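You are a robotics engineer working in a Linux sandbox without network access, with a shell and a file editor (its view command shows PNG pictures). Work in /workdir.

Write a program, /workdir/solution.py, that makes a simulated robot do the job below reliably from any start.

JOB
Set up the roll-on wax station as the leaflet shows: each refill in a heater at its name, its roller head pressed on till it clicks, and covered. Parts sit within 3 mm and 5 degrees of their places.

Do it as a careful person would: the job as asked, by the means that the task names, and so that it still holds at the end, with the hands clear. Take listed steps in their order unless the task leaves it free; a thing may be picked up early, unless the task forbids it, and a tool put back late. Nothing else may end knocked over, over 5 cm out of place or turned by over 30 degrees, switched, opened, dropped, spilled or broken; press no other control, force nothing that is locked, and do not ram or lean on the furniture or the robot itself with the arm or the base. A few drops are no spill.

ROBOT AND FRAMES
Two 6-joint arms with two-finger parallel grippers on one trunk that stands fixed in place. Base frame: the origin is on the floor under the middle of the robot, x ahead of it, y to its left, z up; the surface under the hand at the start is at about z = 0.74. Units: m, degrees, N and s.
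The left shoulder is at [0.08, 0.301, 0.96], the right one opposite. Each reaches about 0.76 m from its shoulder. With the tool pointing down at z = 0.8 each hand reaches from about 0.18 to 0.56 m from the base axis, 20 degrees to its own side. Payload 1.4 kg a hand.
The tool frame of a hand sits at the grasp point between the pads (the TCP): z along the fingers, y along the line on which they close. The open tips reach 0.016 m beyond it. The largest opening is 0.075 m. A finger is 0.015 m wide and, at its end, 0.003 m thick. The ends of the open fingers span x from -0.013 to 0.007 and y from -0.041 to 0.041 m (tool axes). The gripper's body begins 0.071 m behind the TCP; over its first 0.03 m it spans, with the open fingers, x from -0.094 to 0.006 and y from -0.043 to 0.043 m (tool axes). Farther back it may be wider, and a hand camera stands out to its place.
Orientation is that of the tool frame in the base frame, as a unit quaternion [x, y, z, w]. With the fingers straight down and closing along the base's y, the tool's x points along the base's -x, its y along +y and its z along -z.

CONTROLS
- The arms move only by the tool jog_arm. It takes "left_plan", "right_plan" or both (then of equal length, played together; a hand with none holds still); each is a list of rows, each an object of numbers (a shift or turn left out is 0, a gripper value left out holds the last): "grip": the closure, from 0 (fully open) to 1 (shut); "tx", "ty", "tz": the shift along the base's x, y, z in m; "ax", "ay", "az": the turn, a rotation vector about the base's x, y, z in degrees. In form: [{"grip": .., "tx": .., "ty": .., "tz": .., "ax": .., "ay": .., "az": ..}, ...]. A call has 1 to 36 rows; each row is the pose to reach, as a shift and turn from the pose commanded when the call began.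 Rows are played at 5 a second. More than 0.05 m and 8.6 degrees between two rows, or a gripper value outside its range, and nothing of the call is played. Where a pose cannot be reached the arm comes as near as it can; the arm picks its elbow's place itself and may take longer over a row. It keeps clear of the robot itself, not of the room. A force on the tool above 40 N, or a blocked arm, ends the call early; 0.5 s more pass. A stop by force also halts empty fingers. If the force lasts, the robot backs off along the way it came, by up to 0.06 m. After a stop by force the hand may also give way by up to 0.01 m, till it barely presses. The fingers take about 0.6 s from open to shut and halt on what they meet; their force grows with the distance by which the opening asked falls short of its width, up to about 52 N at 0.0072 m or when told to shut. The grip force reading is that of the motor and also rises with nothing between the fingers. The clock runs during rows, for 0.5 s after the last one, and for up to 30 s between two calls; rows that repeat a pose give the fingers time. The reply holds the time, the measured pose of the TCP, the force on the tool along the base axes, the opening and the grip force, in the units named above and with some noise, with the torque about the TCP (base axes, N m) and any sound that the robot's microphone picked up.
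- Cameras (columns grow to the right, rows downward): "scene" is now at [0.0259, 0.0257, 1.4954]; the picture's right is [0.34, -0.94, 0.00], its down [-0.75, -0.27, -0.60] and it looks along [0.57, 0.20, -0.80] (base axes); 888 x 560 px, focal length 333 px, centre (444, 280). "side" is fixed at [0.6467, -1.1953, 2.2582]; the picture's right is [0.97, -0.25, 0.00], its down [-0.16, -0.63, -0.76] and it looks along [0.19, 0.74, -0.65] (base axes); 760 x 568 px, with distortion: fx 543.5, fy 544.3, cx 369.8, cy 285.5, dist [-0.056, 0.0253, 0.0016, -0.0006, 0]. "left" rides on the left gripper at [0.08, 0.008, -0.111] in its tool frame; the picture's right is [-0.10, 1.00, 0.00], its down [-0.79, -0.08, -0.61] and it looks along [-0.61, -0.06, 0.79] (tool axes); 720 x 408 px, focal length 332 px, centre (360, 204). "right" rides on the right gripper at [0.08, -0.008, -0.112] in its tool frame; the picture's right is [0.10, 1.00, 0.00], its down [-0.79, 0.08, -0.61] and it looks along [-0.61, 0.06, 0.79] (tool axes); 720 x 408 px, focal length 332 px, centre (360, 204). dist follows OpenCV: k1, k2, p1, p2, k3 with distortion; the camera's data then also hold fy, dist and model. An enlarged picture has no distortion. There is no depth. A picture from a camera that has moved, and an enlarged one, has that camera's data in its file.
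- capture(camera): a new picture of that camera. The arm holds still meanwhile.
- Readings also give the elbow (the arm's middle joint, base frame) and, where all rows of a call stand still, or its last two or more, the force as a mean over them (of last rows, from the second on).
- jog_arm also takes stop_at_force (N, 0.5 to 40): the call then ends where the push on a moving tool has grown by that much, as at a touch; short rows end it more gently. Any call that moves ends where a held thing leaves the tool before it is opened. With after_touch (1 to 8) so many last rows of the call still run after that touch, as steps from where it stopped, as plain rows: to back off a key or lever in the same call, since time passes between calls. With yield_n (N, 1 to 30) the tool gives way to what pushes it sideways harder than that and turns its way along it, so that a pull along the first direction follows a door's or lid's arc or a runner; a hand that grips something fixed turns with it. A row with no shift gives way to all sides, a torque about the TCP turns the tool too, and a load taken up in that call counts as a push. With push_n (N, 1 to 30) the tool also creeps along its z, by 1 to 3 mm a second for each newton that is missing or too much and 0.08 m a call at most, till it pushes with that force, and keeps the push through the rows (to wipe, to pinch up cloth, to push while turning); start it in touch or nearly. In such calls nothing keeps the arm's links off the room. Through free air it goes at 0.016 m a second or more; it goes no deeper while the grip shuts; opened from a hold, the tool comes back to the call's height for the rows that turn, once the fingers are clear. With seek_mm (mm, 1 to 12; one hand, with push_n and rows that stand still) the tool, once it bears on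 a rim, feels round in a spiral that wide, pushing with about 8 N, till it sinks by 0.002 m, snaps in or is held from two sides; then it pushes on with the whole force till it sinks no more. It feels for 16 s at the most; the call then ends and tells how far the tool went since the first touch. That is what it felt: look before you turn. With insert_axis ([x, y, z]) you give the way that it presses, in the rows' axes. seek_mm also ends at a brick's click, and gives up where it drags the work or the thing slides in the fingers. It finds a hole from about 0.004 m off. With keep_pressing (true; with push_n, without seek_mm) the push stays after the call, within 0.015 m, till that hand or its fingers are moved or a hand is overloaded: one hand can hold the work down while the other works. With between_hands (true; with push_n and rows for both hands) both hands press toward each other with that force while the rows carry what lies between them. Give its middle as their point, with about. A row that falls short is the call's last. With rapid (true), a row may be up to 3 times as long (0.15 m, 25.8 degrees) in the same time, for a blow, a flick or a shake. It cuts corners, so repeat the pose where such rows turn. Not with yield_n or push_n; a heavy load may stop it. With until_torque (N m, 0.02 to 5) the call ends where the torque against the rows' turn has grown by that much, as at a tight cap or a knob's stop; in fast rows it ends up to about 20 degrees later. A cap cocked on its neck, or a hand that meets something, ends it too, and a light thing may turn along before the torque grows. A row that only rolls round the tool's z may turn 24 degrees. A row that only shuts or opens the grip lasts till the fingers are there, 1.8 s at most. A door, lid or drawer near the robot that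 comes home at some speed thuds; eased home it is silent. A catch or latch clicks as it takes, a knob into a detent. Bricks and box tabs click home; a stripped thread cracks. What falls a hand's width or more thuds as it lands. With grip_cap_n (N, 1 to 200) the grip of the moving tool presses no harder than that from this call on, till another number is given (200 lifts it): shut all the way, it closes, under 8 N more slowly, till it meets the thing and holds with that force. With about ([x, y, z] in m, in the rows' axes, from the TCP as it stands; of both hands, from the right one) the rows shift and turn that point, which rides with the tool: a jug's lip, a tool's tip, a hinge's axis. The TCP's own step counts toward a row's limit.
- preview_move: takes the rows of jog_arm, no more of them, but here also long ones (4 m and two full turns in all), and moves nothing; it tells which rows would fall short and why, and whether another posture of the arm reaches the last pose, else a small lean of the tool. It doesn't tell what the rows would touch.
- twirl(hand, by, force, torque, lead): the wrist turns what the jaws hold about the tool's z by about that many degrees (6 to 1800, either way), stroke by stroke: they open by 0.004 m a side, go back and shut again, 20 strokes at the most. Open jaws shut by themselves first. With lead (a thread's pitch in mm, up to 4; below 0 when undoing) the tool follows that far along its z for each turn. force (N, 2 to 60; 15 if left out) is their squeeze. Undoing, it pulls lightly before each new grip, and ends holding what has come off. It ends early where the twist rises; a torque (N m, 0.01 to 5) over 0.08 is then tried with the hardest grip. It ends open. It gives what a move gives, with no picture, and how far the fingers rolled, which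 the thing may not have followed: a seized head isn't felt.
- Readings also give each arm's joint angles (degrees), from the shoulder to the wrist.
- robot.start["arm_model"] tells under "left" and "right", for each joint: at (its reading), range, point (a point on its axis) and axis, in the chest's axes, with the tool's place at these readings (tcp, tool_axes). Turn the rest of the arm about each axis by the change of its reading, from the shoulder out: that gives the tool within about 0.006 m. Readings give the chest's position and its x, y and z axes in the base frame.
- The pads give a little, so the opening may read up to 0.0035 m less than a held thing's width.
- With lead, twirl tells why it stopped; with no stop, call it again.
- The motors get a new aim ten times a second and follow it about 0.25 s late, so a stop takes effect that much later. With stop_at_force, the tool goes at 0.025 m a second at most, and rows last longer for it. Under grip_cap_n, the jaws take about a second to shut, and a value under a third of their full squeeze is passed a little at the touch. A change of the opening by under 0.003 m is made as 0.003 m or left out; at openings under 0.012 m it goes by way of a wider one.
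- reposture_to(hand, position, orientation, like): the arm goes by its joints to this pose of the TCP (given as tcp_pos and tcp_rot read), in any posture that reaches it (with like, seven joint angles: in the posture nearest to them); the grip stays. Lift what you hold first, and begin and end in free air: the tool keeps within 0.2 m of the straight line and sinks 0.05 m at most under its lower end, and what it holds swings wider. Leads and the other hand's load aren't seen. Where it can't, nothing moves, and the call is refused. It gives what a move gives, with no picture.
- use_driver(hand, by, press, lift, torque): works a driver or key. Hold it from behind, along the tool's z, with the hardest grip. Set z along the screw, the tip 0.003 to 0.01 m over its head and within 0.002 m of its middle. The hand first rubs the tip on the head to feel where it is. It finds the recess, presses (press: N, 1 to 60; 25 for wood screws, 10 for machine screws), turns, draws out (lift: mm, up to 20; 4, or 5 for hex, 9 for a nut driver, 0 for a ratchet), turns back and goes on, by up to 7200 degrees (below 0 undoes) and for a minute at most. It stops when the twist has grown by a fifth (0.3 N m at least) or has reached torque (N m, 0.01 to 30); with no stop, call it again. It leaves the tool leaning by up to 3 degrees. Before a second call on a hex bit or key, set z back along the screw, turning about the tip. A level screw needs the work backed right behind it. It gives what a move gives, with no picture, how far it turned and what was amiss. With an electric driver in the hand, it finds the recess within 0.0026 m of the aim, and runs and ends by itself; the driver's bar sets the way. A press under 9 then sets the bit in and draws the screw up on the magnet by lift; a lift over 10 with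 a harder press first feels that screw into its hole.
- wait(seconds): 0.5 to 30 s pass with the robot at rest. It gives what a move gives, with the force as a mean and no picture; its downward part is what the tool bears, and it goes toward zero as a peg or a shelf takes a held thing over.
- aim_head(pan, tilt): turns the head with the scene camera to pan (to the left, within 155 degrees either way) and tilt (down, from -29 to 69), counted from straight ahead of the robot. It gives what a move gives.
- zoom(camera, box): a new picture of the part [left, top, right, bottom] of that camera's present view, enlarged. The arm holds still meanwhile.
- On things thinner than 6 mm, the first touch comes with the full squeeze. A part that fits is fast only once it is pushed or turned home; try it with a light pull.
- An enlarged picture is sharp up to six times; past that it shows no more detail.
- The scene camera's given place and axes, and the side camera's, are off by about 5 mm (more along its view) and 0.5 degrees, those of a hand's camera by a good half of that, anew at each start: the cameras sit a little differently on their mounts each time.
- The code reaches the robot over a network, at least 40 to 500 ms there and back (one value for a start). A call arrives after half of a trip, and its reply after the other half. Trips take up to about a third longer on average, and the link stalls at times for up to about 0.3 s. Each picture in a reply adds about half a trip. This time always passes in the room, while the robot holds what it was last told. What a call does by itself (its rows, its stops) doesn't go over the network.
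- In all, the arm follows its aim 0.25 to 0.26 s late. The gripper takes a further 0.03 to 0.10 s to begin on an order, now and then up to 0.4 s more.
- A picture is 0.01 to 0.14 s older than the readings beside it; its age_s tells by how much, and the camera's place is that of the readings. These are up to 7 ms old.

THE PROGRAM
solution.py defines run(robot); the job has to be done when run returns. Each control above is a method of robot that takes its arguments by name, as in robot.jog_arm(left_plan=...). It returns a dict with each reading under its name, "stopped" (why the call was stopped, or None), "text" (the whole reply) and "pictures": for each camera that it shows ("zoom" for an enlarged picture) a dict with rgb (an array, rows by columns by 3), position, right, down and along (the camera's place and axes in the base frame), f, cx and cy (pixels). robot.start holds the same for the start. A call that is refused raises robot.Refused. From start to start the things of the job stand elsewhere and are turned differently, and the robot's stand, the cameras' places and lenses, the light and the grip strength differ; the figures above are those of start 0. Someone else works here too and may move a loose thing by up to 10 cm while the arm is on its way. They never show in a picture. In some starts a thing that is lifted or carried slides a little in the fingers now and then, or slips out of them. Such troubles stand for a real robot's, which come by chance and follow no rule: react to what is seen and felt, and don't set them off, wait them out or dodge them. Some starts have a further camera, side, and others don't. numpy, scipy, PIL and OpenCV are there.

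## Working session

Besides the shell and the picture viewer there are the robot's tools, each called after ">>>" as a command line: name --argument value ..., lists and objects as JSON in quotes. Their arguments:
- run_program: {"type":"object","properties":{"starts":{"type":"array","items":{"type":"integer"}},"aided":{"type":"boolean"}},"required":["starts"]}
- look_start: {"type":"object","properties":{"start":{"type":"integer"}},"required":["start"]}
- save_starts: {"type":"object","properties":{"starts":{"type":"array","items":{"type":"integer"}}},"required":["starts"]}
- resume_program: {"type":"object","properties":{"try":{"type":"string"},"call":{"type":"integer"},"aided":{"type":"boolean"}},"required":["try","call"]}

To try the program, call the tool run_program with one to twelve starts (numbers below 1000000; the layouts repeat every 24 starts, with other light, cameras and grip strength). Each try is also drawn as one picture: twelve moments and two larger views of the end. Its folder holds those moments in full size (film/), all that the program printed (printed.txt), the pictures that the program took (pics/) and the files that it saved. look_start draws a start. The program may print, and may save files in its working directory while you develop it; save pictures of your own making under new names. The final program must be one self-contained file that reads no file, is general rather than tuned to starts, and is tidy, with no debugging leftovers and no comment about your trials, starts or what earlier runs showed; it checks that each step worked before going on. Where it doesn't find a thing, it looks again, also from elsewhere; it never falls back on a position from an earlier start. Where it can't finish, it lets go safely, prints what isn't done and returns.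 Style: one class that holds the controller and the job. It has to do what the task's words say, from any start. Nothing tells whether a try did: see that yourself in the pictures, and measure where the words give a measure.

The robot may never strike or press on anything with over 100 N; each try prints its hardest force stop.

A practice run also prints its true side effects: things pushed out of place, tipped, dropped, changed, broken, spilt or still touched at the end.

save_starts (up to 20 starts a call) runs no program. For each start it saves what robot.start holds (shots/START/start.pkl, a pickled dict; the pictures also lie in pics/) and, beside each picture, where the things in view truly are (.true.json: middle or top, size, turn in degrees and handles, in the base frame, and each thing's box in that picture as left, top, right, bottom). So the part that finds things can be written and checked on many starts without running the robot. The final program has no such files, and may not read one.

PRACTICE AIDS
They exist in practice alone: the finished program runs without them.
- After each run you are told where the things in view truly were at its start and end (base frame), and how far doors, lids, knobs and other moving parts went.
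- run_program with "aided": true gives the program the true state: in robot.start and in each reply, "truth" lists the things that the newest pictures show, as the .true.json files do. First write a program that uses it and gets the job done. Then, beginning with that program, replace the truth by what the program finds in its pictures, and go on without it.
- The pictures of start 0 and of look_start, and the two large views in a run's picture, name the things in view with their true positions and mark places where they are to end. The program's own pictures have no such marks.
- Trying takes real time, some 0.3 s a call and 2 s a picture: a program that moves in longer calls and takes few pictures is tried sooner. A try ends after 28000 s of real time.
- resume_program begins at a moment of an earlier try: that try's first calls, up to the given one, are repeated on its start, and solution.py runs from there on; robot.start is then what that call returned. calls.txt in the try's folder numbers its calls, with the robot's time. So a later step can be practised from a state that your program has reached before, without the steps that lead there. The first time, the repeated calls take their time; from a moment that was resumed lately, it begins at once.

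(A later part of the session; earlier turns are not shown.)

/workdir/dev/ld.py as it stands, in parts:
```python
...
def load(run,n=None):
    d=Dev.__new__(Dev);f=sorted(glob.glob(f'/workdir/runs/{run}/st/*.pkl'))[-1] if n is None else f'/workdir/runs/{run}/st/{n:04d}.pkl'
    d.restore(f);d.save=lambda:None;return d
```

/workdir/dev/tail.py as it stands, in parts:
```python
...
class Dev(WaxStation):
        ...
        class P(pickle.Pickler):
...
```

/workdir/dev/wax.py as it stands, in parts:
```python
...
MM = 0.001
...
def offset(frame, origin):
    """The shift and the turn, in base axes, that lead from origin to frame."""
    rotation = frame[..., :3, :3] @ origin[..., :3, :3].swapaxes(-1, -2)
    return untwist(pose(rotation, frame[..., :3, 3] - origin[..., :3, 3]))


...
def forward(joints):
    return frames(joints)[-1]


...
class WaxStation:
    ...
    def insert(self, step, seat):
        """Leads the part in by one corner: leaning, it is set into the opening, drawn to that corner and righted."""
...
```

```bash
cd /workdir/src && cat e_seeing.py
```

```text
    # Seeing

    def photograph(self, arm, thing=None):
        """A picture from the hand's camera, enlarged around the thing if one is given."""
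        if thing is None:
            data = self.robot.capture(camera=arm.name)["pictures"][arm.name]
        else:
            middle = apply(inv(self.where(arm.camera)) @ self.where(thing), thing.shape.middle[None])[0]
            half = arm.lens.size / 2 * np.clip((norm(thing.shape.half) + 0.03) / middle[2] * 2, 0.2, 1)
            centre = np.clip(project(arm.lens, middle), half, arm.lens.size - half)
            frame = np.r_[centre - half, centre + half].round().astype(int).tolist()
            data = self.robot.zoom(camera=arm.name, box=frame)["pictures"]["zoom"]
        self.take_reading(arm, camera_pose(data) @ inv(arm.mount))
        picture = make_picture(data)
        if len(arm.greys) < 3 and thing is None:
            lit = picture.tone[picture.tone[..., 0] > 4.6][::97]
            arm.greys.append(lit[norm(lit[:, 1:] - np.median(lit[:, 1:], 0), axis=1) < 0.1])
        picture.arm, picture.neutral = arm, np.median(np.vstack(arm.greys), 0)
        picture.seen = []
        return picture

    def blockers(self, arm, thing, view):
        """What may stand between the camera and a thing with this view."""
        back = inv(self.where(arm.camera))
        out = [(finger_model(round(arm.opening, 3)).screens, back @ self.where(arm))]
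        middle = apply(view, thing.shape.middle[None])[0]
        for other in self.things:
            if other is not thing and other.kind != "board" and not other.lost:
                place = back @ self.where(other)
                theirs = apply(place, other.shape.middle[None])[0]
                sight = np.clip(theirs @ middle / (middle @ middle), 0, 1) * middle
                if norm(theirs - sight) < norm(thing.shape.half) + norm(other.shape.half):
                    out.append((other.shape.hulls, place))
        return out

    def fit(self, picture, thing, slack=0, leeway=None):
        """Matches the thing where it is expected, give or take the slack."""
        view, slopes = self.relative(thing, picture.arm.camera)
        if apply(view, thing.shape.corners)[:, 2].min() < 0.02:
            return None
        size, sight = norm(thing.shape.half), view[:3, 3] @ view[:3, :3] + thing.shape.middle
        noise = self.wobble(thing, thing, 0.15, np.degrees(0.2 * MM / size))
        noise[:3, :3] += np.outer(sight, sight) * (0.15 * MM / size) ** 2
        doubt = slopes @ self.covariance @ slopes.T + noise + slack
        fit = match(picture, thing.shape, view, doubt if leeway is None else leeway, view, doubt,
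                    self.blockers(picture.arm, thing, view))
        if fit:
            fit.noise, fit.slack = noise, slack
        return fit

    def accept(self, picture, thing, fit):
        self.loosen(thing, fit.slack)
        self.absorb(thing, picture.arm.camera, fit.view, fit.doubt, fit.noise)
        picture.seen.append(thing)
        thing.lost = False

    def slack(self, thing):
        """How far a thing may have been nudged, or may have slid in the fingers."""
        if thing.parent in self.arms:
            return self.wobble(thing, thing.parent, (7, 0.5, 7), (1, 12, 1))
        if thing.kind in FITTINGS:
            return self.wobble(thing, None, (6, 6, 1), (0.1, 0.1, 3))
        return self.wobble(thing, None, (4, 4, 4), (4, 4, 6))

    def track(self, picture):
        """Updates all known things from the picture, and marks those that are not where they were."""
        for thing in sorted(self.things, key=lambda each: -norm(each.shape.half)):
            held = thing.parent in self.arms
            fit = self.fit(picture, thing, self.slack(thing) / 16 * held)
            if not fit or fit.shown < 0.25:
                continue
            if fit.support < 0.85 or fit.surprise > 4:
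                wider = self.fit(picture, thing, self.slack(thing)) if fit.shown > 0.4 else None
                if wider and wider.support > max(0.75, fit.support + 0.08 * (fit.surprise < 4.5) - 0.02):
                    fit = wider
            if fit.support > (0.6 if held else 0.72) and fit.surprise < 5:
                self.accept(picture, thing, fit)
            elif fit.shown > 0.5 and fit.support < 0.5:
                thing.lost = True
        return picture

    def identify(self, picture, thing, seed, colour):
        """The best match for the thing among all the ways it could lie under the seed pixel."""
        shape, best = thing.shape, None
        loose = ((40, 40, 0.3), (0.05, 0.05, 30)) if thing.kind in FITTINGS else ((30, 30, 6), (9, 9, 20))
        for place in sweep(picture, self.where(picture.arm.camera), shape, colour, seed):
            self.put(thing, None, place)
            fit = self.fit(picture, thing, self.wobble(thing, None, *loose),
                           self.wobble(thing, None, 55 * norm(shape.half) + 1, 3))
            if fit and fit.surprise < 5 and (best is None or fit.merit > best.merit):
                covered, fit.start = silhouette(picture, shape, fit.view) > 0, place
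                best = fit if colour[covered].sum() > 0.15 * covered.sum() * fit.shown else best
        if best:
            self.put(thing, None, best.start)
        return best

    def open_ground(self, picture):
        """Marks the pixels that show the work area, not the fingers and not a thing already seen."""
        camera = self.where(picture.arm.camera)
        pixels = np.moveaxis(np.mgrid[:picture.size[1]:4, :picture.size[0]:4][::-1], 0, -1)
        rays = np.dstack([pixels - picture.centre, np.full(pixels.shape[:2], picture.focal)]) / picture.focal
        sights = rays @ camera[:3, :3].T
        ground = camera[:3, 3] + sights * (camera[2, 3] - TABLE - 0.03) / np.maximum(-sights[..., 2:], 0.01)
        free = (abs(ground[..., :2] - [0.54, 0]) < [0.34, 0.72]).all(-1)
        fingers = [(finger_model(round(picture.arm.opening, 3)).screens, inv(picture.arm.camera.local))]
        free &= unblocked(rays.reshape(-1, 3) * 0.3, fingers).reshape(free.shape)
        picture.open = cv2.resize(free.astype("u1"), tuple(picture.size), interpolation=cv2.INTER_NEAREST) > 0
        for thing in self.things:
            if thing.kind != "board" and not thing.lost:
                picture.open &= silhouette(picture, thing.shape, inv(camera) @ self.where(thing)) == 0

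    def missing(self, kind):
        return KINDS[kind][1] - sum(thing.kind == kind for thing in self.things)

    def discover(self, picture, kinds):
        """Searches the picture for things of these kinds that are not yet known."""
        for kind in filter(self.missing, kinds):
            shape, colour = SHAPES[KINDS[kind][0]], colour_map(picture, KINDS[kind][2])
            self.open_ground(picture)
            camera = self.where(picture.arm.camera)
            size = picture.focal * norm(shape.half) / (camera[2, 3] - TABLE) * 0.8
            scale = max(1, size / 10)
            small = cv2.resize(colour * picture.open, None, fx=1 / scale, fy=1 / scale, interpolation=cv2.INTER_AREA)
            mass = cv2.GaussianBlur(small, (0, 0), 0.4 * size / scale, borderType=cv2.BORDER_CONSTANT)
            for _ in range(8):
                seed = np.array(np.unravel_index(mass.argmax(), mass.shape)[::-1])
                if mass.max() < 0.2 or not self.missing(kind):
                    break
                cv2.circle(mass, seed.tolist(), int(0.9 * size / scale), 0, -1)
                thing = self.spare.pop() if self.spare else self.new_node(None, np.eye(4), spread(1, 1))
                thing.kind, thing.shape, thing.lost, thing.penalty = kind, shape, False, np.zeros((2, 1))
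                shot, fit = picture, self.identify(picture, thing, (seed + 0.5) * scale, colour * picture.open)
                if fit and fit.support > 0.7 and fit.shown > 0.55 and kind not in FITTINGS:
                    shot, fit = self.close_up(picture.arm, thing)
                elif kind not in FITTINGS:
                    fit = None
                if fit and self.convincing(thing, fit, camera @ fit.view):
                    self.things.append(thing)
                    self.accept(shot, thing, fit)
                    picture.seen.append(thing)
                    self.open_ground(picture)
                    mass *= cv2.resize(picture.open.astype("f4"), mass.shape[::-1])
                else:
                    self.spare.append(thing)

    def close_up(self, arm, thing):
        """Identifies the thing anew in an enlarged picture."""
        shot = self.photograph(arm, thing)
        self.open_ground(shot)
        seed = project(shot, apply(inv(self.where(arm.camera)) @ thing.local, thing.shape.middle[None]))[0]
        return shot, self.identify(shot, thing, seed, colour_map(shot, KINDS[thing.kind][2]) * shot.open)

    def convincing(self, thing, fit, place):
        """Whether a match is good enough to be a thing, and leaves the room of the others to them."""
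        middle = apply(place, thing.shape.middle[None])[None]
        others = [(self.where(other) @ frame, half) for other in self.things for frame, half in other.shape.boxes
                  if (other.kind == "board") == (thing.kind == "board")]
        support, shown = {"dock": (0.88, 0.75), "leaflet": (0.8, 0.4), "board": (0.8, 0.5)}.get(thing.kind, (0.78, 0.7))
        return fit.support > support and fit.shown > shown and distance(middle, 0, others)[0] > 0.005

    def forget(self, thing):
        self.things.remove(thing)
        self.spare.append(thing)

    def find(self, kind):
        return [thing for thing in self.things if thing.kind == kind]

    def calibrate_mount(self, arm):
        """Finds where the camera sits on the hand, from the fingertips in its first picture."""
        fingers = self.new_node(arm, np.eye(4), spread(0.6, 0.05), shape=finger_model(round(arm.opening, 3)))
        view, slopes = self.relative(fingers, arm.camera)
        doubt = slopes @ self.covariance @ slopes.T + spread(0.1, 0.01)
        data = self.robot.start["pictures"][arm.name]
        fit = match(make_picture(data), fingers.shape, view, doubt, view, doubt, [])
        if fit and fit.support > 0.8:
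            self.absorb(fingers, arm.camera, fit.view, fit.doubt, spread(0.1, 0.01))

    def meet_dock(self, arm):
        """Looks for the dock afresh. Both arms' first sight of it sets their readings right."""
        known, earlier, point = self.find("dock"), [], np.array([0.5, 0, TABLE])
        for attempt in range(8):
            if not self.aim(arm, point + [0.03 * (attempt % 3 - 1), 0, 0], 0.45, earlier):
                continue
            earlier.append(self.where(arm.camera)[:3, 3])
            picture = self.photograph(arm)
            others, self.things = self.things, []
            self.discover(picture, ["dock"])
            found, self.things = self.things, others + self.things
            if found:
                if known:
                    self.assume(found[0], known[0], np.eye(4), spread(0.05, 0.02))
                    self.forget(found[0])
                return self.track(picture)
        raise Setback("the dock is not to be seen")

    def survey(self):
        """Looks over the table until everything is found."""
        for arm in self.arms:
            self.calibrate_mount(arm)
            self.park(arm)
        for arm in self.arms:
            self.discover(self.meet_dock(arm), FITTINGS)
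            earlier = []
            for point, reach in (((0.76, 0.03, 0.82), 0.62), ((0.5, 0.3 * arm.side, TABLE), 0.42),
                                 ((0.42, 0.3 * arm.side, TABLE), 0.36)):
                if (reach < 0.5 or self.missing("leaflet")) and self.aim(arm, point, reach, earlier):
                    earlier.append(self.where(arm.camera)[:3, 3])
                    self.discover(self.track(self.photograph(arm)), KINDS if reach < 0.5 else FITTINGS)
            self.park(arm)
        self.search(KINDS)
        self.surveyed = not self.missing("leaflet")

    def search(self, kinds, near=None):
        """Looks from ever new places until these things are found, first around a point if one is given."""
        points = [(0.4, 0.2), (0.58, 0.3), (0.4, 0.42), (0.55, 0.12), (0.4, -0.2), (0.55, -0.35), (0.38, -0.42),
                  (0.38, 0), (0.62, -0.1), (0.6, 0.48), (0.45, -0.55)]
        if near is None:
            family = [self.where(thing)[:2, 3] for thing in self.things
                      if any(self.missing(kind) and kind.split()[-1] in thing.kind for kind in kinds)]
            near = np.mean(family or [(0.5, 0)], 0)
        points = [near[:2]] * 2 + sorted(points, key=lambda point: norm(point - near[:2])) * 2
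        earlier = []
        for point in points:
            if not any(map(self.missing, kinds)):
                break
            arm = self.arms[int(point[1] < -0.02)]
            self.park(self.other(arm))
            if any(self.aim(arm, (*point, TABLE + 0.02), reach, earlier) for reach in (0.34, 0.42)):
                earlier.append(self.where(arm.camera)[:3, 3])
                self.discover(self.track(self.photograph(arm)), kinds)
```

```bash
cd /workdir/src && cat f_motion.py g_plan.py
```

```text
    # Moving

    def call(self, control, **arguments):
        """Uses a control and takes in its readings."""
        reply = getattr(self.robot, control)(**arguments)
        for arm in self.arms:
            if f"{arm.name}_tcp_pos" in reply:
                self.take_reading(arm, self.read_tool(arm.name, reply))
                arm.opening = reply[f"{arm.name}_gripper_width"]
        return reply

    @staticmethod
    def read_tool(hand, reply):
        return pose(Rotation.from_quat(reply[f"{hand}_tcp_rot"]).as_matrix(), reply[f"{hand}_tcp_pos"])

    def take_reading(self, arm, tool):
        joints = inverse(inv(arm.base) @ tool)[0]
        kept = np.exp(-abs(joints - arm.joints).max() / radians(15))
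        slots = arm.slots[REMAINDER]
        arm.error[REMAINDER] *= kept
        self.covariance[slots] *= kept
        self.covariance[:, slots] *= kept
        self.covariance[slots, slots] += (1 - kept ** 2) * ARM_DOUBT[REMAINDER] ** 2
        arm.joints = joints

    def solve(self, arm, tool):
        """The readings at which the true tool has that pose, and their distance from the limits."""
        joints, margin = inverse(inv(arm.base @ twist(arm.error[-6:])) @ tool)
        joints = joints - deviation(joints, 0, arm.error)
        return joints, np.minimum(margin, np.minimum(joints - LOWEST, HIGHEST - joints).min(-1))

    def play(self, arm, commands, opening=None, **options):
        """Plays joint commands as rows, with more rows where the steps would be too long; then sets the opening."""
        path = np.vstack([arm.command, commands])
        while True:
            steps = offset(forward(path[1:]), forward(path[:-1]))
            long = np.flatnonzero((norm(steps[:, :3], axis=1) > 0.048) | (norm(steps[:, 3:], axis=1) > radians(8.3)))
            if not len(long):
                break
            path = np.insert(path, long + 1, (path[long] + path[long + 1]) / 2, 0)
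        for first in range(1, len(path), 35):
            batch = path[first:first + 35]
            rows = [dict(zip(("tx", "ty", "tz", "ax", "ay", "az"), np.r_[row[:3], np.degrees(row[3:])].tolist()))
                    for row in offset(forward(batch), forward(arm.command))]
            if opening is not None and first + 35 >= len(path):
                rows.append(dict(rows[-1], grip=float(np.clip(1 - opening / OPENING, 0, 1))))
            reply = self.call("jog_arm", **{f"{arm.name}_plan": rows}, **options)
            self.played(arm, path[first - 1:first + 35], reply)  #D
            arm.command = arm.joints.copy() if reply["stopped"] else batch[-1]
            if arm.load and ("left the tool" in (reply["stopped"] or "") or arm.opening < arm.held_width - 0.006):
                part = self.unload(arm)
                part.lost = True
                raise Setback(f"the {part.kind} has slipped from the fingers")
            if reply["stopped"]:
                raise Setback(f"the {arm.name} arm was {reply['stopped']}")
        return reply

    def unload(self, arm):
        """Takes what the hand held to stay where it is."""
        part, arm.load = arm.load, None
        self.put(part, None, self.where(part))
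        self.loosen(part, self.wobble(part, None, 3, 4))
        return part

    def follow(self, arm, path, start=None, **options):
        """Leads the joints along a path, each with the head start that its friction takes."""
        lead, commands = np.clip((arm.command - arm.joints) / FRICTION, -1, 1), []
        last = arm.joints if start is None else start
        for joints in path:
            lead = np.clip(lead + (joints - last) / radians(0.1), -1, 1)
            commands.append(joints + lead * FRICTION)
            last = joints
        return self.play(arm, commands, **options)

    def balls(self, arm, joints, opening):
        """Centres and radii of balls that cover the arm and its hand."""
        links = frames(joints + deviation(joints, 0, arm.error))
        base, hand = arm.base @ twist(arm.error[-6:]), hand_balls(round(opening, 3))
        centres, radii = arm_balls(links)
        return apply(base, np.concatenate([apply(links[-1], hand[:, :3]), centres], -2)), np.r_[hand[:, 3], radii]

    def obstacles(self, without=()):
        """Everything to keep clear of, as boxes: (pose of the middle, half the size)."""
        boxes = ROOM + ([] if self.surveyed else UNSEEN)
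        for thing in self.things:
            if thing not in without and thing.parent not in self.arms:
                place = self.where(thing)
                boxes = boxes + [(place @ frame, half) for frame, half in thing.shape.boxes]
        return boxes

    def clearance(self, arm, joints, opening, boxes):
        """For each of these postures, how near the arm and what it holds come to anything."""
        centres, radii = self.balls(arm, joints, opening)
        gap = distance(centres, radii, boxes)
        camera = centres[:, len(hand_balls(0)) - 1, None]
        gap = np.minimum(gap, (norm(camera - centres[:, -12:-3], axis=-1) - radii[-12:-3]).min(1) - 0.02)
        other = self.other(arm)
        theirs, their_radii = self.balls(other, other.joints, other.opening)
        ours = centres[:, radii > 0.012, None]
        near = norm(ours - theirs[their_radii > 0.012], axis=-1) - their_radii[their_radii > 0.012]
        gap = np.minimum(gap, near.min((1, 2)) - 0.08)
        if arm.load:
            tool = self.true_tool(arm, joints)
            gap = np.minimum(gap, distance(apply(tool @ arm.load.local, arm.load.shape.skin), 0, boxes))
        return gap

    def route(self, arm, goal):
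        """A free path of the joints to the goal, raised at its ends where need be, or None."""
        boxes, ends = self.obstacles(), np.array([arm.joints, goal])
        gaps = self.clearance(arm, ends, arm.opening, boxes)
        lifted, margin = inverse(shift(0, 0, 0.06) @ forward(ends))
        lifted = np.where(margin[:, None] > 0, lifted, ends)
        raised = [ends, lifted] + [lifted + radians([0, -back, fold, 0, 0, 0])
                                   for back, fold in ((7, 0), (16, 0), (28, 5), (42, 20))]
        best, least = None, 0.012
        for first, second in sorted(np.ndindex(6, 6), key=sum):
            corners = np.array([ends[0], raised[min(first, 1)][0], raised[first][0], raised[second][1],
                                raised[min(second, 1)][1], goal]).clip(LOWEST + 0.01, HIGHEST - 0.01)
            path = np.concatenate([np.linspace(a, b, 12) for a, b in zip(corners, corners[1:])])
            steps = offset(forward(path[1:]), forward(path[:-1]))
            way = np.r_[0, np.cumsum(np.maximum(norm(steps[:, :3], axis=1), norm(steps[:, 3:], axis=1) * 0.3))]
            share = np.linspace(0, 1, int(way[-1] / 0.03) + 3)[1:]
            share = way[-1] * share - min(way[-1], 0.3) * 0.11 * np.sin(2 * np.pi * share)
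            path = np.transpose([np.interp(share, way, column) for column in path.T])
            needed = np.minimum(gaps[0] + 0.1 * share, gaps[1] + 0.1 * (way[-1] - share)).clip(None, 0.03) - 0.005
            found = self.clearance(arm, path, arm.opening, boxes)
            if (found >= needed).all():
                return path
            if (needed - found).max() < least and found.min() > min(gaps.min(), 0.004) - MM:
                best, least = path, (needed - found).max()
        return best

    def travel(self, arm, goal, **options):
        path = self.route(arm, goal)
        if path is None:
            raise Setback(f"the {arm.name} arm finds no free way")
        self.follow(arm, path, **options)

    def park(self, arm):
        if abs(arm.joints - arm.rest).max() > radians(6):
            self.travel(arm, arm.rest)

    def aim(self, arm, point, reach, earlier=()):
        """Takes the hand's camera to a free place above the point, away from the earlier ones."""
        around, steep, spin = np.reshape(np.meshgrid(radians(np.arange(0, 360, 20)), radians([12, 24, 36, 48, 58]),
                                                     radians(np.arange(0, 360, 20))), (3, -1))
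        cameras = (pose(place=point) @ turn(2, around) @ turn(1, steep) @ shift(0, 0, reach) @ DOWN @ turn(2, spin)
                   @ turn(0, radians(-16)))
        joints, margin = self.solve(arm, cameras @ inv(arm.camera.local))
        cost = steep + 0.25 * abs(joints - arm.joints).max(1) + 0.2 * abs(joints[:, 4:]).sum(1)
        for place in earlier:
            cost += 1.5 * np.exp(-(norm(cameras[:, :3, 3] - place, axis=1) / (0.45 * reach)) ** 2)
        usable = np.flatnonzero(margin > radians(4))
        if len(usable):
            usable = usable[self.clearance(arm, joints[usable], arm.opening, self.obstacles()) > 0.035]
        for choice in usable[np.argsort(cost[usable])][:8]:
            path = self.route(arm, joints[choice])
            if path is not None:
                self.follow(arm, path, opening=None if arm.load else 0.004)
                return True
        return False

    def glide(self, arm, tools, step=0.012, **options):
        """Moves the true tool in straight lines through these poses."""
        path, last = [], self.true_tool(arm, arm.joints)
        for tool in tools:
            motion = offset(tool, last)
            count = int(max(norm(motion[:3]), norm(motion[3:]) * 0.2) / step) + 1
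            path.append(between(last, tool, np.arange(1, count + 1) / count))
            last = tool
        joints, margin = self.solve(arm, np.concatenate(path))
        if margin.min() < 0:
            raise Setback(f"the {arm.name} arm does not reach")
        return self.follow(arm, joints, **options)

    def lift(self, arm, height):
        """Raises the tool straight up, as far toward that height as the arm reaches."""
        tools = shift(0, 0, np.linspace(0, height, 9)[1:]) @ self.where(arm)
        reached = np.cumprod(self.solve(arm, tools)[1] > 0.01).sum()
        if reached:
            self.glide(arm, [tools[reached - 1]])

    def settle(self, arm, tool, tolerance, point=(0, 0, 0), tries=4):
        """Works off what friction has left of the way, till the point of the tool is within the tolerance."""
        for _ in range(tries):
            miss = apply(tool, np.array([point])) - apply(self.where(arm), np.array([point]))
            if (abs(miss) < np.array(tolerance) * MM).all():
                break
            wanted = self.solve(arm, tool)[0]
            error, lag = wanted - arm.joints, arm.command - arm.joints
            push = np.where(error * lag > 0, np.maximum(abs(lag), FRICTION), FRICTION)
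            self.play(arm, [np.where(abs(error) > radians(0.12), wanted + np.sign(error) * push, arm.command)])

    def grip(self, arm, opening, squeeze=200):
        return self.play(arm, [arm.command], opening=opening, grip_cap_n=squeeze)

    # Planning

    def rate(self, arm, part, places, boxes, lift=0.05, usable=True):
        """The cost of each grasp of the part at each of these places; infinite where it cannot be made."""
        holds = grasps(part.kind)
        tools = places[:, None] @ holds.tools
        cost = np.full(tools.shape[:2], np.inf)
        place, grasp = np.nonzero((tools[..., 2, 2] < 0.1) & (abs(tools[..., 2, 1]) < 0.4) & usable)
        tools = tools[place, grasp]
        joints, margin = self.solve(arm, np.array([tools, shift(0, 0, lift) @ tools]))
        margin, lowest = margin.min(0), apply(tools, hand_balls(0)[:, :3])[..., 2] - hand_balls(0)[:, 3]
        possible = (margin > radians(4)) & (lowest.min(1) > TABLE)
        for width in np.unique(holds.widths):
            some = possible & (holds.widths[grasp] == width)
            for first in range(0, some.sum(), 200):
                chunk = np.flatnonzero(some)[first:first + 200]
                gap = self.clearance(arm, joints[0, chunk], min(width + 0.014, OPENING), boxes)
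                tilt = np.arccos(-tools[chunk, 2, 2].clip(-1, 1))
                value = (0.4 * tilt ** 2 + np.maximum(1 - margin[chunk] / radians(15), 0) + 0.1 * joints[0, chunk, 4] ** 2
                         + 1.5 * np.maximum(1 - gap / 0.01, 0) ** 2 + 2 * abs(tools[chunk, 2, 1]))
                cost[place[chunk], grasp[chunk]] = np.where(gap > 0, value, np.inf)
        return cost

    def free_spots(self, part):
        """Level places amid the boards and the dock where the part can be set down."""
        others = [thing for thing in self.things if thing is not part and thing.parent is None]
        grid = np.stack(np.meshgrid(np.arange(0.3, 0.6, 0.01), np.arange(-0.5, 0.5, 0.01), [TABLE]), -1).reshape(-1, 3)
        ground = np.vstack([apply(thing.local, thing.shape.corners) for thing in others
                            if thing.kind in ("board", "dock")])
        outline, radius = hull(ground[:, :2]), norm(part.shape.half[:2])
        level = (grid[:, :2] @ outline[:, :2].T + outline[:, 2]).max(1) < -0.01
        for board in self.find("board"):
            beyond = (abs(apply(inv(board.local), grid)) - board.shape.half)[:, :2].max(1)
            level &= (abs(beyond) > radius + 0.006) & ((beyond > 0) | (grid[:, 0] < board.local[0, 3] - 0.005))
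            grid[beyond < 0, 2] += 2 * board.shape.half[2]
        boxes = [(thing.local @ frame, half) for thing in others if thing.kind != "board"
                 for frame, half in thing.shape.boxes]
        grid = grid[level]
        room = distance(grid[:, None] + 0.01 * UP, 0, boxes)
        merit = np.where(room > radius + 0.02, np.minimum(room, 0.11) - 0.1 * abs(grid[:, 1]), -1)
        spots = []
        while len(spots) < 7 and merit.max(initial=-1) > -1:
            spots.append(grid[merit.argmax()])
            merit[norm(grid - spots[-1], axis=1) < 0.08] = -1
        return spots

    def stagings(self, part):
        """Poses in which the part can be let go on the table, and the index of the pose in which each ends."""
        shape, leans = part.shape, [0]
        if "head" in part.kind:
            leans += [-28, -14, 14, 28]
        ways = [(turn(2, yaw) @ turn(0, radians(lean)), -count) for yaw in radians(np.arange(0, 180, 30))
                for count, lean in enumerate(leans)]
        if self.where(part)[2, 2] < 0.7:
            ways += [(turn(2, yaw) @ turn(0, radians(108 if "head" in part.kind else 90)), 0)
                     for yaw in radians(np.arange(0, 360, 45))]
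        places = [pose(place=spot) @ shift(0, 0, -apply(way, shape.corners - shape.middle)[:, 2].min()) @ way
                  @ pose(place=-shape.middle) for spot in self.free_spots(part) for way, _ in ways]
        return np.reshape(places, (-1, 4, 4)), np.arange(len(places)) + np.resize([end for _, end in ways], len(places))

    def first_grasps(self, part):
        """For both arms, the cost of each grasp of the part where it is now."""
        if part.parent is None:
            return np.array([self.rate(arm, part, self.where(part)[None], self.obstacles([part]))[0]
                             for arm in self.arms]) + part.penalty
        apart = grasp_distances(part.kind, inv(part.local))
        return np.array([np.where((apart == apart.min()) & (arm is part.parent), 0, np.inf) for arm in self.arms])

    def plan(self, parts, seat):
        """The best next step that brings one of the parts to the seat: straight there, or by way of the table."""
        holds, how = grasps(seat.kind), handling(seat.kind)
        goal = self.where(seat.parent) @ seat.local @ shift(0, 0, how.drop * MM)
        tilt = np.arccos(-holds.tools[:, 2, 2].clip(-1, 1))
        finish = np.array([self.rate(arm, parts[0], goal[None], self.obstacles(parts), how.depth * MM + 0.03)[0]
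                           for arm in self.arms])
        finish += 1.2 * tilt ** 2 + 10 * np.maximum(tilt - 1.35, 0) + 0.2 * (holds.widths > holds.widths.min())
        finish += seat.penalty
        starts = [self.first_grasps(part) for part in parts]
        steps = [self.cheapest(part, start, finish[:, None], goal[None], True) for part, start in zip(parts, starts)]
        detour = 1.5 + 0.7 * seat.detours
        for part, start in zip(parts, starts):
            if min(step.cost for step in steps) < 1.5 + detour + 2 * (len(steps) > len(parts)):
                break
            places, ends = self.stagings(part)
            if len(places):
                tables = np.array([self.rate(arm, part, places, self.obstacles([part])) for arm in self.arms])
                onward = finish
                for _ in range(3):
                    rest = (tables + np.minimum(onward, onward[:, holds.twins])[:, None]).min((0, 2))[ends]
                    putting = tables + rest[:, None] + detour
                    onward = np.minimum(finish, putting.min(1))
                steps.append(self.cheapest(part, start, putting, places, False))
        step = min(steps, key=lambda each: each.cost)
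        if not np.isfinite(step.cost):
            raise Setback(f"no grasp brings the {seat.kind} to its place")
        return step

    def cheapest(self, part, starts, ends, places, final):
        holds = grasps(part.kind)
        total = starts[:, None] + np.array([ends, ends[..., holds.twins]])
        twin, hand, place, grasp = np.unravel_index(total.argmin(), total.shape)
        return Record(part=part, arm=self.arms[hand], cost=total.min(), grasp=holds.tools[grasp],
                      width=holds.widths[grasp], flip=turn(2, np.pi * twin), place=places[place], final=final)
```

```bash
cd /workdir/src && cat h_job.py i_insert.py j_run.py; cd ../dev; cat tail.py ed.py mk.py x0.py x1.py ld.py
```

```text
    # Handling

    def go_above(self, arm, tools, **options):
        """Travels to the first of these poses that can be reached with room to spare."""
        self.park(self.other(arm))
        joints, margin = self.solve(arm, np.array(tools))
        gaps = self.clearance(arm, joints, options.get("opening") or arm.opening, self.obstacles())
        for choice in np.flatnonzero((margin > radians(2)) & (gaps > 0.004)):
            path = self.route(arm, joints[choice])
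            if path is not None:
                return self.follow(arm, path, **options)
        raise Setback(f"the {arm.name} arm finds no free way")

    def watch(self, arm, *things):
        """Looks from where the hand is, and makes sure that none of these things has gone."""
        self.track(self.photograph(arm))
        for thing in things:
            if thing.lost:
                raise Setback(f"the {thing.kind} is not where it was")

    def pick(self, step):
        arm, part = step.arm, step.part
        tool, opening = self.where(part) @ step.grasp, min(step.width + 0.018, OPENING)
        back = unit(UP - tool[:3, 2])
        self.go_above(arm, [pose(place=way * far) @ tool for far in (0.07, 0.05, 0.09) for way in (back, UP)],
                      opening=OPENING, grip_cap_n=200)
        self.loosen(part, self.wobble(part, None, (1.5, 1.5, 0.5), (1, 1, 2)))
        self.watch(arm, part)
        self.glide(arm, [shift(0, 0, 0.022) @ self.where(part) @ step.grasp], opening=opening)
        self.watch(arm, part)
        tool = self.where(part) @ step.grasp
        self.settle(arm, shift(0, 0, 0.022) @ tool, (2, 2, 8))
        self.glide(arm, [tool], step=0.007)
        self.watch(arm, part)
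        self.settle(arm, self.where(part) @ step.grasp, (2.5, 2.5, 1.5))
        self.grip(arm, 0, handling(part.kind).squeeze)
        astray = untwist(inv(self.where(arm)) @ self.where(part) @ step.grasp)
        self.note("grasp", astray[:3] / MM, np.degrees(astray[3:]), arm.opening / MM)  #D
        if abs(arm.opening + 0.0015 - step.width) > 0.005:
            part.lost = True
            raise Setback(f"the fingers did not close on the {part.kind}")
        self.put(part, arm, twist(astray * [1, 0, 1, 0, 1, 0]) @ inv(step.grasp))
        self.loosen(part, self.wobble(part, arm, (1.5, 0.6, 1.5), (1, 2, 1)))
        arm.load, arm.held_width = part, arm.opening
        self.lift(arm, 0.05)
        self.watch(arm)

    def let_go(self, arm):
        """Takes the push off the hand, opens the fingers and draws them up clear of what they held."""
        clear = 0.05
        if arm.load:
            part = self.unload(arm)
            fingers = apply(self.where(arm), hand_balls(0)[:20, :3])
            clear = apply(part.local, part.shape.corners)[:, 2].max() - fingers[:, 2].min() + 0.02
        eased = arm.joints + np.clip(arm.command - arm.joints, -1.5 * FRICTION, 1.5 * FRICTION)
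        self.play(arm, [eased] * 2, opening=arm.opening + 0.016)
        self.lift(arm, clear)

    def set_down(self, step):
        arm, part = step.arm, step.part
        place = step.place @ step.flip
        self.go_above(arm, [shift(0, 0, far) @ place @ inv(part.local) for far in (0.05, 0.035)])
        self.watch(arm)
        tool = shift(0, 0, -MM) @ place @ inv(part.local)
        self.glide(arm, [shift(0, 0, 0.012) @ tool])
        self.glide(arm, [tool], step=0.005)
        self.settle(arm, tool, (9, 9, 3), tries=1)
        self.let_go(arm)
        self.forget(part)
        self.search([part.kind], place[:3, 3])

    def insert(self, step, seat):
        """Leads the part in by one corner: leaning, it is set into the opening, drawn to that corner and righted."""
        arm, part, how = step.arm, step.part, handling(step.part.kind)

        def tool(height, lean=np.zeros(2), aside=0.0, share=1.0):
            corner = np.r_[np.sign(lean) * how.mouth / 2 * MM, 0]
            leaning = twist(np.r_[corner, radians([-lean[1], lean[0], 0]) * share]) @ pose(place=-corner)
            inward = shift(*(-how.sense * aside * MM * np.sign(lean)), (how.depth + height) * MM)
            return self.where(seat.parent) @ seat.local @ inward @ leaning @ step.flip @ inv(part.local)

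        def height():
            return (inv(self.where(seat.parent) @ seat.local) @ self.where(part))[2, 3] / MM - how.depth

        self.go_above(arm, [tool(far) for far in (35, 25)])
        self.watch(arm, seat.parent)
        self.foot("hover", part, seat, step)  #D
        leans = np.array([(1, 1), (-1, -1), (1, -1), (-1, 1)]) * how.lean
        joints, margin = self.solve(arm, np.array([tool(-3, lean) for lean in leans]))
        gaps = distance(*self.balls(arm, joints, arm.opening), self.obstacles())
        merits = np.minimum(np.minimum(margin / radians(10), gaps / 0.01), 2)
        for _ in range(3):
            lean = leans[merits.argmax()]
            merits[merits.argmax()] -= 0.5
            self.glide(arm, [tool(12, lean, 3)])
            self.watch(arm, seat.parent)
            self.settle(arm, tool(10, lean, 3), (1.2, 1.2, 5), part.local[:3, 3])
            self.foot(f"ready {lean}", part, seat, step)  #D
            self.glide(arm, [tool(-6, lean, 3)], step=0.004)
            self.foot("landed", part, seat, step)  #D
            self.stroke(arm, [tool(-6, lean, aside) for aside in (3, 1, -1, -3, -5)])
            self.foot("swept", part, seat, step)  #D
            self.stroke(arm, [tool(-10 + 4 * share, lean, -5 * share, share) for share in np.linspace(1, 0, 7)])
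            self.watch(arm)
            self.foot("straight", part, seat, step)  #D
            if height() < -3.5 or "head" in part.kind:
                break
            self.glide(arm, [tool(12)])
        else:
            raise Setback(f"the {part.kind} does not go in")
        self.glide(arm, [tool(how.drop - how.depth - 2)], step=0.008)
        self.foot("down", part, seat, step)  #D
        if "head" in part.kind:
            for force in (5, 10, 15, 20, 25, 30):
                joints = self.solve(arm, tool(-how.depth))[0]
                links = frames(joints)
                push = torques(links, (links[-1] @ part.local)[:3, 3], -force * UP) / STIFFNESS
                reply = self.play(arm, [joints + push + np.sign(push) * FRICTION] * 3)
                self.foot(f"press {force} {reply[arm.name + '_ft_force']} {reply[arm.name + '_torque']} {reply.get(arm.name + '_mean force')}", part, seat, step)  #D
                if "click" in reply["text"]:
                    break
            self.play(arm, [arm.joints] * 2)
        self.let_go(arm)
        self.put(part, seat.parent, seat.local @ step.flip)
        self.loosen(part, self.wobble(part, part, (0.7, 0.7, 0.4), 0.5))
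        self.stacks[seat.bay].append(part)
        self.inspect(part, arm)
        self.foot("after", part, seat, step)  #D

    def stroke(self, arm, tools):
        """Plays these tool poses, the first being the one last asked for, whatever holds the hand back."""
        path = self.solve(arm, np.array(tools))[0]
        self.follow(arm, path[1:], path[0])

    # The job

    def open_seat(self):
        """The next place to fill: layer by layer, and the far bay first."""
        dock = self.find("dock")[0]
        bay = min(range(3), key=lambda each: (len(self.stacks[each]), -dock.local[0, 0] * BAYS[each]))
        stack = self.stacks[bay]
        if len(stack) == len(STACKS[bay]):
            return None
        kind = STACKS[bay][len(stack)]
        spot = (0, 0) if stack else (BAYS[bay] * MM, 6 * MM)
        seat = self.seats.setdefault((bay, kind), Record(bay=bay, kind=kind, penalty=np.zeros((2, 1)), detours=0,
                                                         setbacks=0, local=shift(*spot, handling(kind).seat * MM)))
        seat.parent = (stack or [dock])[-1]
        return seat

    def inspect(self, thing, arm=None):
        """Looks at a thing from up to three sides. Tells whether it is where it was thought to be."""
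        middle, earlier = apply(self.where(thing), thing.shape.middle[None])[0], []
        arm = arm or self.arms[int(middle[1] < 0)]
        self.park(self.other(arm))
        for _ in range(3):
            if any(self.aim(arm, middle, reach + norm(thing.shape.half), earlier) for reach in (0.24, 0.32)):
                earlier.append(self.where(arm.camera)[:3, 3])
                if thing in self.track(self.photograph(arm)).seen:
                    return True
        thing.lost = True
        return False

    def refresh(self):
        """Finds again what was not where it had been."""
        for thing in list(self.things):
            if thing.lost and thing.parent is None and thing.kind not in FITTINGS:
                self.forget(thing)
                self.search([thing.kind], thing.local[:3, 3])
            elif thing.lost and thing.parent not in self.arms and thing.kind not in FITTINGS[1:]:
                if not self.inspect(thing):
                    self.note("LOST", thing.kind)  #D
                    thing.lost = False

    def advance(self, seat):
        """Takes one part one step toward the seat."""
        self.refresh()
        self.search([seat.kind])
        parts = [arm.load for arm in self.arms if arm.load] or [part for part in self.find(seat.kind) if not part.parent]
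        if not parts:
            raise Setback(f"no {seat.kind} is to be found")
        step = self.plan(parts, seat)
        alike = np.outer([arm is step.arm for arm in self.arms], np.exp(-grasp_distances(seat.kind, step.grasp) ** 2))
        try:
            if not step.arm.load:
                self.pick(step)
        except Setback:
            step.part.penalty = step.part.penalty + alike
            raise
        if step.final:
            seat.penalty = seat.penalty + alike + alike[:, grasps(seat.kind).twins]
            self.insert(step, seat)
        else:
            seat.detours += 1
            self.set_down(step)

    def recover(self):
        """Brings the hands clear after a setback."""
        for arm in self.arms:
            if abs(arm.joints - arm.rest).max() > radians(6):
                self.lift(arm, 0.05) if arm.load else self.let_go(arm)

    def assemble(self):
        while seat := self.open_seat():
            try:
                self.advance(seat)
            except Setback as trouble:
                self.note("SETBACK", trouble, loud=True)  #D
                seat.setbacks += 1
                if seat.setbacks > 3:
                    raise
                self.recover()

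    def run(self):
        self.survey()
        self.assemble()
        for arm in self.arms:
            self.park(arm)


def run(robot):
    WaxStation(robot).run()


# ---- development harness
import pickle, time, traceback, os, sys
np.set_printoptions(precision=1, suppress=True, linewidth=220)
def _kind(n):
    for k in ('dock','sleeve','cover','board','leaflet'):
        if k in n and 'gift' not in n: return k
    for k in ('wide','medium','narrow'):
        if k in n: return k+' head'
    if 'refill' in n: return n.split()[0]+' refill'
class Dev(WaxStation):
    calls=0;clock=0;last=None;log=None
    def note(self,*a,loud=False):
        line='[%d %.0fs] '%(self.calls,self.clock)+' '.join('%.1f'%x if isinstance(x,float) else str(x) for x in a)
        if loud or not Dev.log: print(line,flush=True)
        if Dev.log: Dev.log.write(line+'\n');Dev.log.flush()
    def call(self,control,**k):
        r=super().call(control,**k);self.calls+=1;self.clock=r.get('clock',0)
        if r['stopped']: self.note('STOP',r['stopped'][:110],loud=True)
        snd=[l for l in r['text'].split('\n') if any(w in l for w in('sound','click','thud','short','heard'))]
        if snd: self.note('TEXT',snd,[k for k in r if 'sound' in k])
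        return r
    def played(self,arm,path,r):
        n=arm.name
        if Dev.log: pickle.dump(dict(n=self.calls,arm=n,path=path,q=arm.joints,load=arm.load and arm.load.kind,F=r[n+'_ft_force'],T=r[n+'_torque'],mean=r.get(n+'_mean force'),stopped=r['stopped'],who=[f.name for f in traceback.extract_stack(limit=6)][:-2],t=r['clock']),open('plays.pkl','ab'))
    def photograph(self,arm,thing=None):
        self.flush();p=super().photograph(arm,thing);self.calls+=1;p.n=self.calls;p.data=self.robot.picture;p.tried=[];p.fits=[];self.last=p
        if Dev.log: self.save('pic',dict(data=p.data,arm=arm.name,neutral=p.neutral,truth=self.robot.truth_now))
        return p
    def fit(self,picture,thing,slack=0,leeway=None):
        f=super().fit(picture,thing,slack,leeway)
        if f and leeway is None: picture.tried.append((thing,f))
        return f
    def accept(self,picture,thing,fit):
        super().accept(picture,thing,fit);picture.fits.append((thing,fit))
    def flush(self):
        p=self.last;self.last=None
        if p is None or not Dev.log: return
        os.makedirs('ov',exist_ok=True);cv2.imwrite('ov/%04d.jpg'%p.n,self.overlay(p)[...,::-1])
        Dev.log.write('      pic %d %s: '%(p.n,p.arm.name)+'; '.join('%s%s %.2f/%.2f/%.1f'%('+' if any(f is g for _,g in p.fits) else '',t.kind[:4],f.support,f.shown,f.surprise) for t,f in p.tried+[x for x in p.fits if not any(x[1] is y[1] for y in p.tried)] if f.shown>.25)+'\n')
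        pickle.dump(dict(n=p.n,arm=p.arm.name,q=p.state[0],cmd=p.state[1],load=p.state[2],mount=p.arm.mount,truth=p.state[3],fits=[(t.kind,f.view,f.doubt,f.support,f.shown,held) for (t,f),held in zip(p.fits,[t.kind==p.state[2] for t,f in p.fits])]),open('fits.pkl','ab'))
    def overlay(self,p):
        im=p.data['rgb'].copy();ok=[t for t,f in p.fits]
        for t,f in p.fits+list({id(t):(t,f) for t,f in p.tried if not any(t is u for u in ok)}.values()):
            good=any(t is u for u in ok)
            for q,e in zip(f.pixels,f.each): cv2.circle(im,(int(q[0]*16),int(q[1]*16)),9,((0,255,0) if good else (255,255,0)) if e>.5 else (255,0,0),-1,cv2.LINE_AA,4)
            if not good: cv2.putText(im,'%s %.2f %.2f %.1f'%(t.kind[:6],f.support,f.shown,f.surprise),tuple(f.pixels.mean(0).astype(int).tolist()),0,.4,(255,255,0))
        return im
    def truth_of(self,part):
        c=apply(self.where(part),part.shape.middle[None])[0];T=[t for t in self.robot.truth_now if _kind(t['name'])==part.kind]
        if not T: return ''
        t=min(T,key=lambda t:norm(c-t['centre']));return 'T%s y%.0f t%.0f'%(t['centre'],t['yaw'],t['tilt'])
    def foot(self,tag,part,seat,step):
        f=untwist(inv(self.where(seat.parent)@seat.local)@self.where(part)@step.flip);arm=step.arm
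        self.note('  ',tag,f[:3]/MM,np.degrees(f[3:]),'lag',np.degrees(arm.command-arm.joints),self.truth_of(part))
    def survey(self):
        super().survey();self.note('survey: missing',[k for k in KINDS if self.missing(k)],'cpu',time.process_time())
    def save(self,folder='st',extra=None):
        if not Dev.log: return
        if extra: p=self.last;p.state=(p.arm.joints.copy(),p.arm.command.copy(),p.arm.load and p.arm.load.kind,extra['truth'])
        else: self.flush()
        os.makedirs(folder,exist_ok=True);d={k:v for k,v in self.__dict__.items() if k not in('robot','last','run','survey')};d['extra']=extra
        sh={id(v):k for k,v in SHAPES.items()}
        class P(pickle.Pickler):
            def persistent_id(s,o): return sh.get(id(o))
        P(open(folder+'/%04d.pkl'%self.calls,'wb')).dump(d)
    def restore(self,path):
        class U(pickle.Unpickler):
            def persistent_load(s,k): return SHAPES[k]
        self.__dict__.update(U(open(path,'rb')).load())
    def plan(self,parts,seat):
        self.save();s=super().plan(parts,seat)
        self.note('plan',s.part.kind,np.round(self.where(s.part)[:3,3]*100),'up %.1f'%self.where(s.part)[2,2],s.arm.name,'FINAL' if s.final else 'stage %s'%np.round(s.place[:3,3]*100),'cost %.1f w%.0f'%(s.cost,s.width*1000),
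            'tilt pick %.0f put %.0f'%tuple(np.degrees(np.arccos(-np.clip((P@s.grasp)[2,2],-1,1)))*-np.sign((P@s.grasp)[2,0]) for P in(self.where(s.part),s.place@s.flip)));return s
class Tap:
    def __init__(s,r): s.r=r;s.start=r.start;s.Refused=r.Refused;s.truth_now=[]
    def __getattr__(s,k):
        f=getattr(s.r,k)
        def g(**a):
            r=f(**a);s.truth_now=r.get('truth') or s.truth_now
            if r.get('pictures'): s.picture=list(r['pictures'].values())[-1]
            return r
        return g
def run(robot):
    tap=Tap(robot);Dev.log=open('log.txt','w')
    if robot.start.get('clock',1)>0:
        how=open('/workdir/dev/resume.txt').read().split();d=Dev.__new__(Dev);d.robot=tap;d.restore(how[0]);d.survey=lambda:None
        if len(how)>1: d.run=lambda:exec(open(how[1]).read(),dict(globals(),d=d))
    else: d=Dev(tap)
    try: d.run()
    except Exception: d.note(traceback.format_exc(limit=-3)[-400:],loud=True)
    d.flush();d.note('end',[len(s) for s in d.stacks],'cpu',time.process_time(),loud=True)
import os;os.chdir('/workdir/src')
def sub(f,a,b,n=1):
    s=open(f).read();assert s.count(a)>=1,(f,a);open(f,'w').write(s.replace(a,b) if n==0 else s.replace(a,b,n))
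def cut(f,a,b,new):
    s=open(f).read();i=s.index(a);j=s.index(b,i) if b else len(s);open(f,'w').write(s[:i]+new+s[j:])
import glob,sys,re
src=''.join(open(f).read() for f in sorted(glob.glob('/workdir/src/*.py')))
clean=''.join(l for l in src.splitlines(True) if not l.rstrip().endswith('#D'))
open('/workdir/dev/wax.py','w').write(clean)
open('/workdir/solution.py','w').write(clean if 'final' in sys.argv else src+open('/workdir/dev/tail.py').read())
compile(clean,'wax','exec');print(clean.count('\n'),'lines')
arm=[a for a in d.arms if a.load][0];part=arm.load;seat=d.open_seat()
flip=turn(2,np.pi*((inv(d.where(seat.parent))@d.where(part))[0,0]<0));step=Record(arm=arm,flip=flip)
def tool(h,x=0,y=0): return d.where(seat.parent)@seat.local@shift(x*MM,y*MM,h*MM)@flip@inv(part.local)
def foot(tag):
    d.foot(tag,part,seat,step);d.note('        refill',d.truth_of(seat.parent))
def shot(name):
    p=d.photograph(arm,part);cv2.imwrite(name+'.png',p.data['rgb'][...,::-1]);d.track(p)
exec(open('/workdir/dev/x0.py').read())
d.watch(arm);d.glide(arm,[tool(16)]);d.watch(arm);d.settle(arm,tool(13),(1,1,4),part.local[:3,3]);shot('a');foot('ready')
d.glide(arm,[tool(5)],step=.004);shot('b');foot('landed')
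r=d.call('jog_arm',**{arm.name+'_plan':[{}]*2},push_n=20,seek_mm=5,insert_axis=[0,0,-1]);d.note(r['text'][:200],'...',r['text'][-500:])
shot('c');foot('sought')
import sys,pickle,time,glob,json;sys.path.insert(0,'/workdir/dev')
exec(open('/workdir/solution.py').read())
from show import mont
def load(run,n=None):
    d=Dev.__new__(Dev);f=sorted(glob.glob(f'/workdir/runs/{run}/st/*.pkl'))[-1] if n is None else f'/workdir/runs/{run}/st/{n:04d}.pkl'
    d.restore(f);d.save=lambda:None;return d
```

```bash
cd /workdir && grep -v "      pic" runs/014_start0/log.txt | tail -28 | cut -c1-250; python3 - <<'E'
import sys;sys.path.insert(0,'/workdir/dev')
from ld import *
f=open('/workdir/runs/014_start0/plays.pkl','rb');P=[]
while True:
    try:P.append(pickle.load(f))
    except EOFError:break
for p in P[-9:]:
    o=offset(forward(p['path'][-1]),forward(p['q']));print(p['n'],np.degrees(p['q']),np.degrees(p['path'][-1]-p['q']),o[:3]/MM,np.degrees(norm(o[3:])).round(1),p['F'],p['stopped'])
E
du -sh runs/*|sort -h|tail -3; df -h /workdir|tail -1
```

```text
[406 712s] grasp [ 1.6 -0.2 -1.1] [ 0.  -0.3 -0.4] 48.7
[410 722s]    hover [-1.2 -0.1 36.9] [ 2.1 -0.7 -0.2] lag [ 0.3 -1.5  0.9 -1.   0.4  0.4] T[0.572, 0.04, 0.929] y173 t5
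[413 726s]    ready [-5 11] [-2.3  3.8 18.2] [-10.6  -5.4  -0.1] lag [-0.1 -1.   1.  -1.4  0.8 -0.7] T[0.574, 0.032, 0.91] y174 t11
[414 727s]    landed [-1.6  1.9  5.9] [-10.9  -5.3  -0.1] lag [-0.1  1.3  0.4 -0.5  0.6  0. ] T[0.574, 0.032, 0.899] y173 t11
[415 729s]    swept [-0.3 -1.4  7.9] [-11.4  -4.4  -0.6] lag [ 0.6 -0.8  0.6  0.2 -0.3 -0.1] T[0.572, 0.036, 0.9] y173 t11
[417 731s]    straight [-2.  -1.   7.4] [-0.9  0.6  0.8] lag [ 0.4  1.4  0.3  0.2 -1.4  0.4] T[0.572, 0.039, 0.9] y173 t0
[418 732s]    down [-2.4 -2.9  7.4] [-1.7  0.6  0.5] lag [ 0.3  1.2  0.8  1.1 -1.6  0.5] T[0.573, 0.04, 0.901] y173 t1
[419 734s]    press 5 [-1.5, -1.1, 7.5] [-0.01, 0.08, -0.02] [-1.82, -1.06, 9.25] [-1.8 -0.9  4.7] [-1.2  0.3  0.4] lag [ 0.2  3.   2.1  5.  -3.8  0.9] T[0.573, 0.039, 0.9] y173 t0
[420 735s]    press 10 [-0.2, 0.5, 12.0] [0.0, 0.05, 0.0] [-0.63, -0.2, 12.67] [-1.5  1.3  2.4] [-0.7 -0.1  0.2] lag [ 0.2  5.1  3.3  8.  -6.   0.8] T[0.573, 0.038, 0.9] y173 t0
[421 737s]    press 15 [-0.3, -0.1, 16.5] [0.2, 0.1, 0.01] [-0.5, 0.15, 16.15] [0.7 0.7 0.4] [-0.3 -0.5  0.3] lag [ 0.1  7.2  4.6 11.  -8.2  0.7] T[0.573, 0.038, 0.9] y173 t0
[422 738s]    press 20 [-0.1, -0.2, 21.5] [0.07, 0.06, 0.02] [-0.31, -0.34, 21.44] [ 2.6  1.9 -3.3] [-0.  -1.   0.2] lag [  0.1   9.2   5.4  14.5 -10.6   0.7] T[0.573, 0.038, 0.9] y173 t0
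[423 739s]    press 25 [-0.6, -1.0, 24.7] [0.2, 0.0, 0.04] [-0.89, -0.19, 24.67] [  2.8   3.9 -10.5] [ 0.5 -1.7  0.1] lag [  0.2  10.6   6.9  17.6 -12.9   0.5] T[0.573, 0.037, 0.9] y173 t0
[424 741s] STOP stopped in row 3 (right hand): the arm was blocked; the commanded pose is now the measured one
[424 741s] SETBACK the right arm was stopped in row 3 (right hand): the arm was blocked; the commanded pose is now the measured one
[425 743s] SETBACK no grasp brings the narrow head to its place
[426 747s] SETBACK no grasp brings the narrow head to its place
[427 750s] SETBACK no grasp brings the narrow head to its place
[427 750s] st recent call last):
  File "solution.py", line 1364, in advance
    step = self.plan(parts, seat)
  File "solution.py", line 1477, in plan
    self.save();s=super().plan(parts,seat)
                  ~~~~~~~~~~~~^^^^^^^^^^^^
  File "solution.py", line 1173, in plan
    raise Setback(f"no grasp brings the {seat.kind} to its place")
<run_path>.Setback: no grasp brings the narrow head to its place

[427 750s] end [2, 2, 2] cpu 120.9
419 [ 21.6  54.8 -25.7 -78.4  54.   33.5] [ 0.2  3.   2.1  5.  -3.8  0.9] [-18.5 -14.7 -57.8] 10.1 [-1.5, -1.1, 7.5] None
420 [ 21.5  54.8 -25.6 -77.8  53.8  33.7] [ 0.2  5.1  3.3  8.  -6.   0.8] [-34.6 -25.6 -92.2] 16.8 [-0.2, 0.5, 12.0] None
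421 [ 21.7  54.8 -25.6 -77.3  53.6  33.8] [ 0.1  7.2  4.6 11.  -8.2  0.7] [ -52.9  -39.8 -124.2] 23.7 [-0.3, -0.1, 16.5] None
422 [ 21.7  54.9 -25.1 -77.2  53.5  33.8] [  0.1   9.2   5.4  14.5 -10.6   0.7] [ -73.6  -54.1 -151.5] 30.4 [-0.1, -0.2, 21.5] None
423 [ 21.6  55.6 -25.3 -76.7  53.5  34.1] [  0.2  10.6   6.9  17.6 -12.9   0.5] [ -97.9  -69.1 -172. ] 36.9 [-0.6, -1.0, 24.7] None
424 [ 21.5  54.3 -24.2 -80.6  55.6  34.1] [  0.3  14.    7.1  25.  -17.5   0.5] [-127.7  -90.9 -212.8] 48.6 [-5.1, -7.0, 8.2] stopped in row 3 (right hand): the arm was blocked; the commanded pose is now the measured one
425 [ 21.2  53.5 -32.4 -66.2  54.4  34.8] [-0.1 -3.   1.3 -4.6  1.6 -0.1] [ 5.6  4.2 33.8] 6.4 [6.6, 2.6, -0.6] None
426 [ 21.1  54.5 -43.5 -51.2  53.2  35.1] [-0.1 -0.4  0.  -3.3  1.7  0.2] [ 6.2  4.8 12.2] 4.1 [-10.4, -2.7, -1.3] None
427 [ 21.2  62.1 -66.  -32.1  51.8  35.3] [-0.3 -2.4  4.  -4.6  1.9  0.3] [ 3.6  2.7 11.2] 3.7 [-1.4, -1.2, -0.2] None
205M	runs/005_start27
217M	runs/013_start4
291M	runs/014_start0
/dev/vda        252G  3.9G   78G   5% /
```

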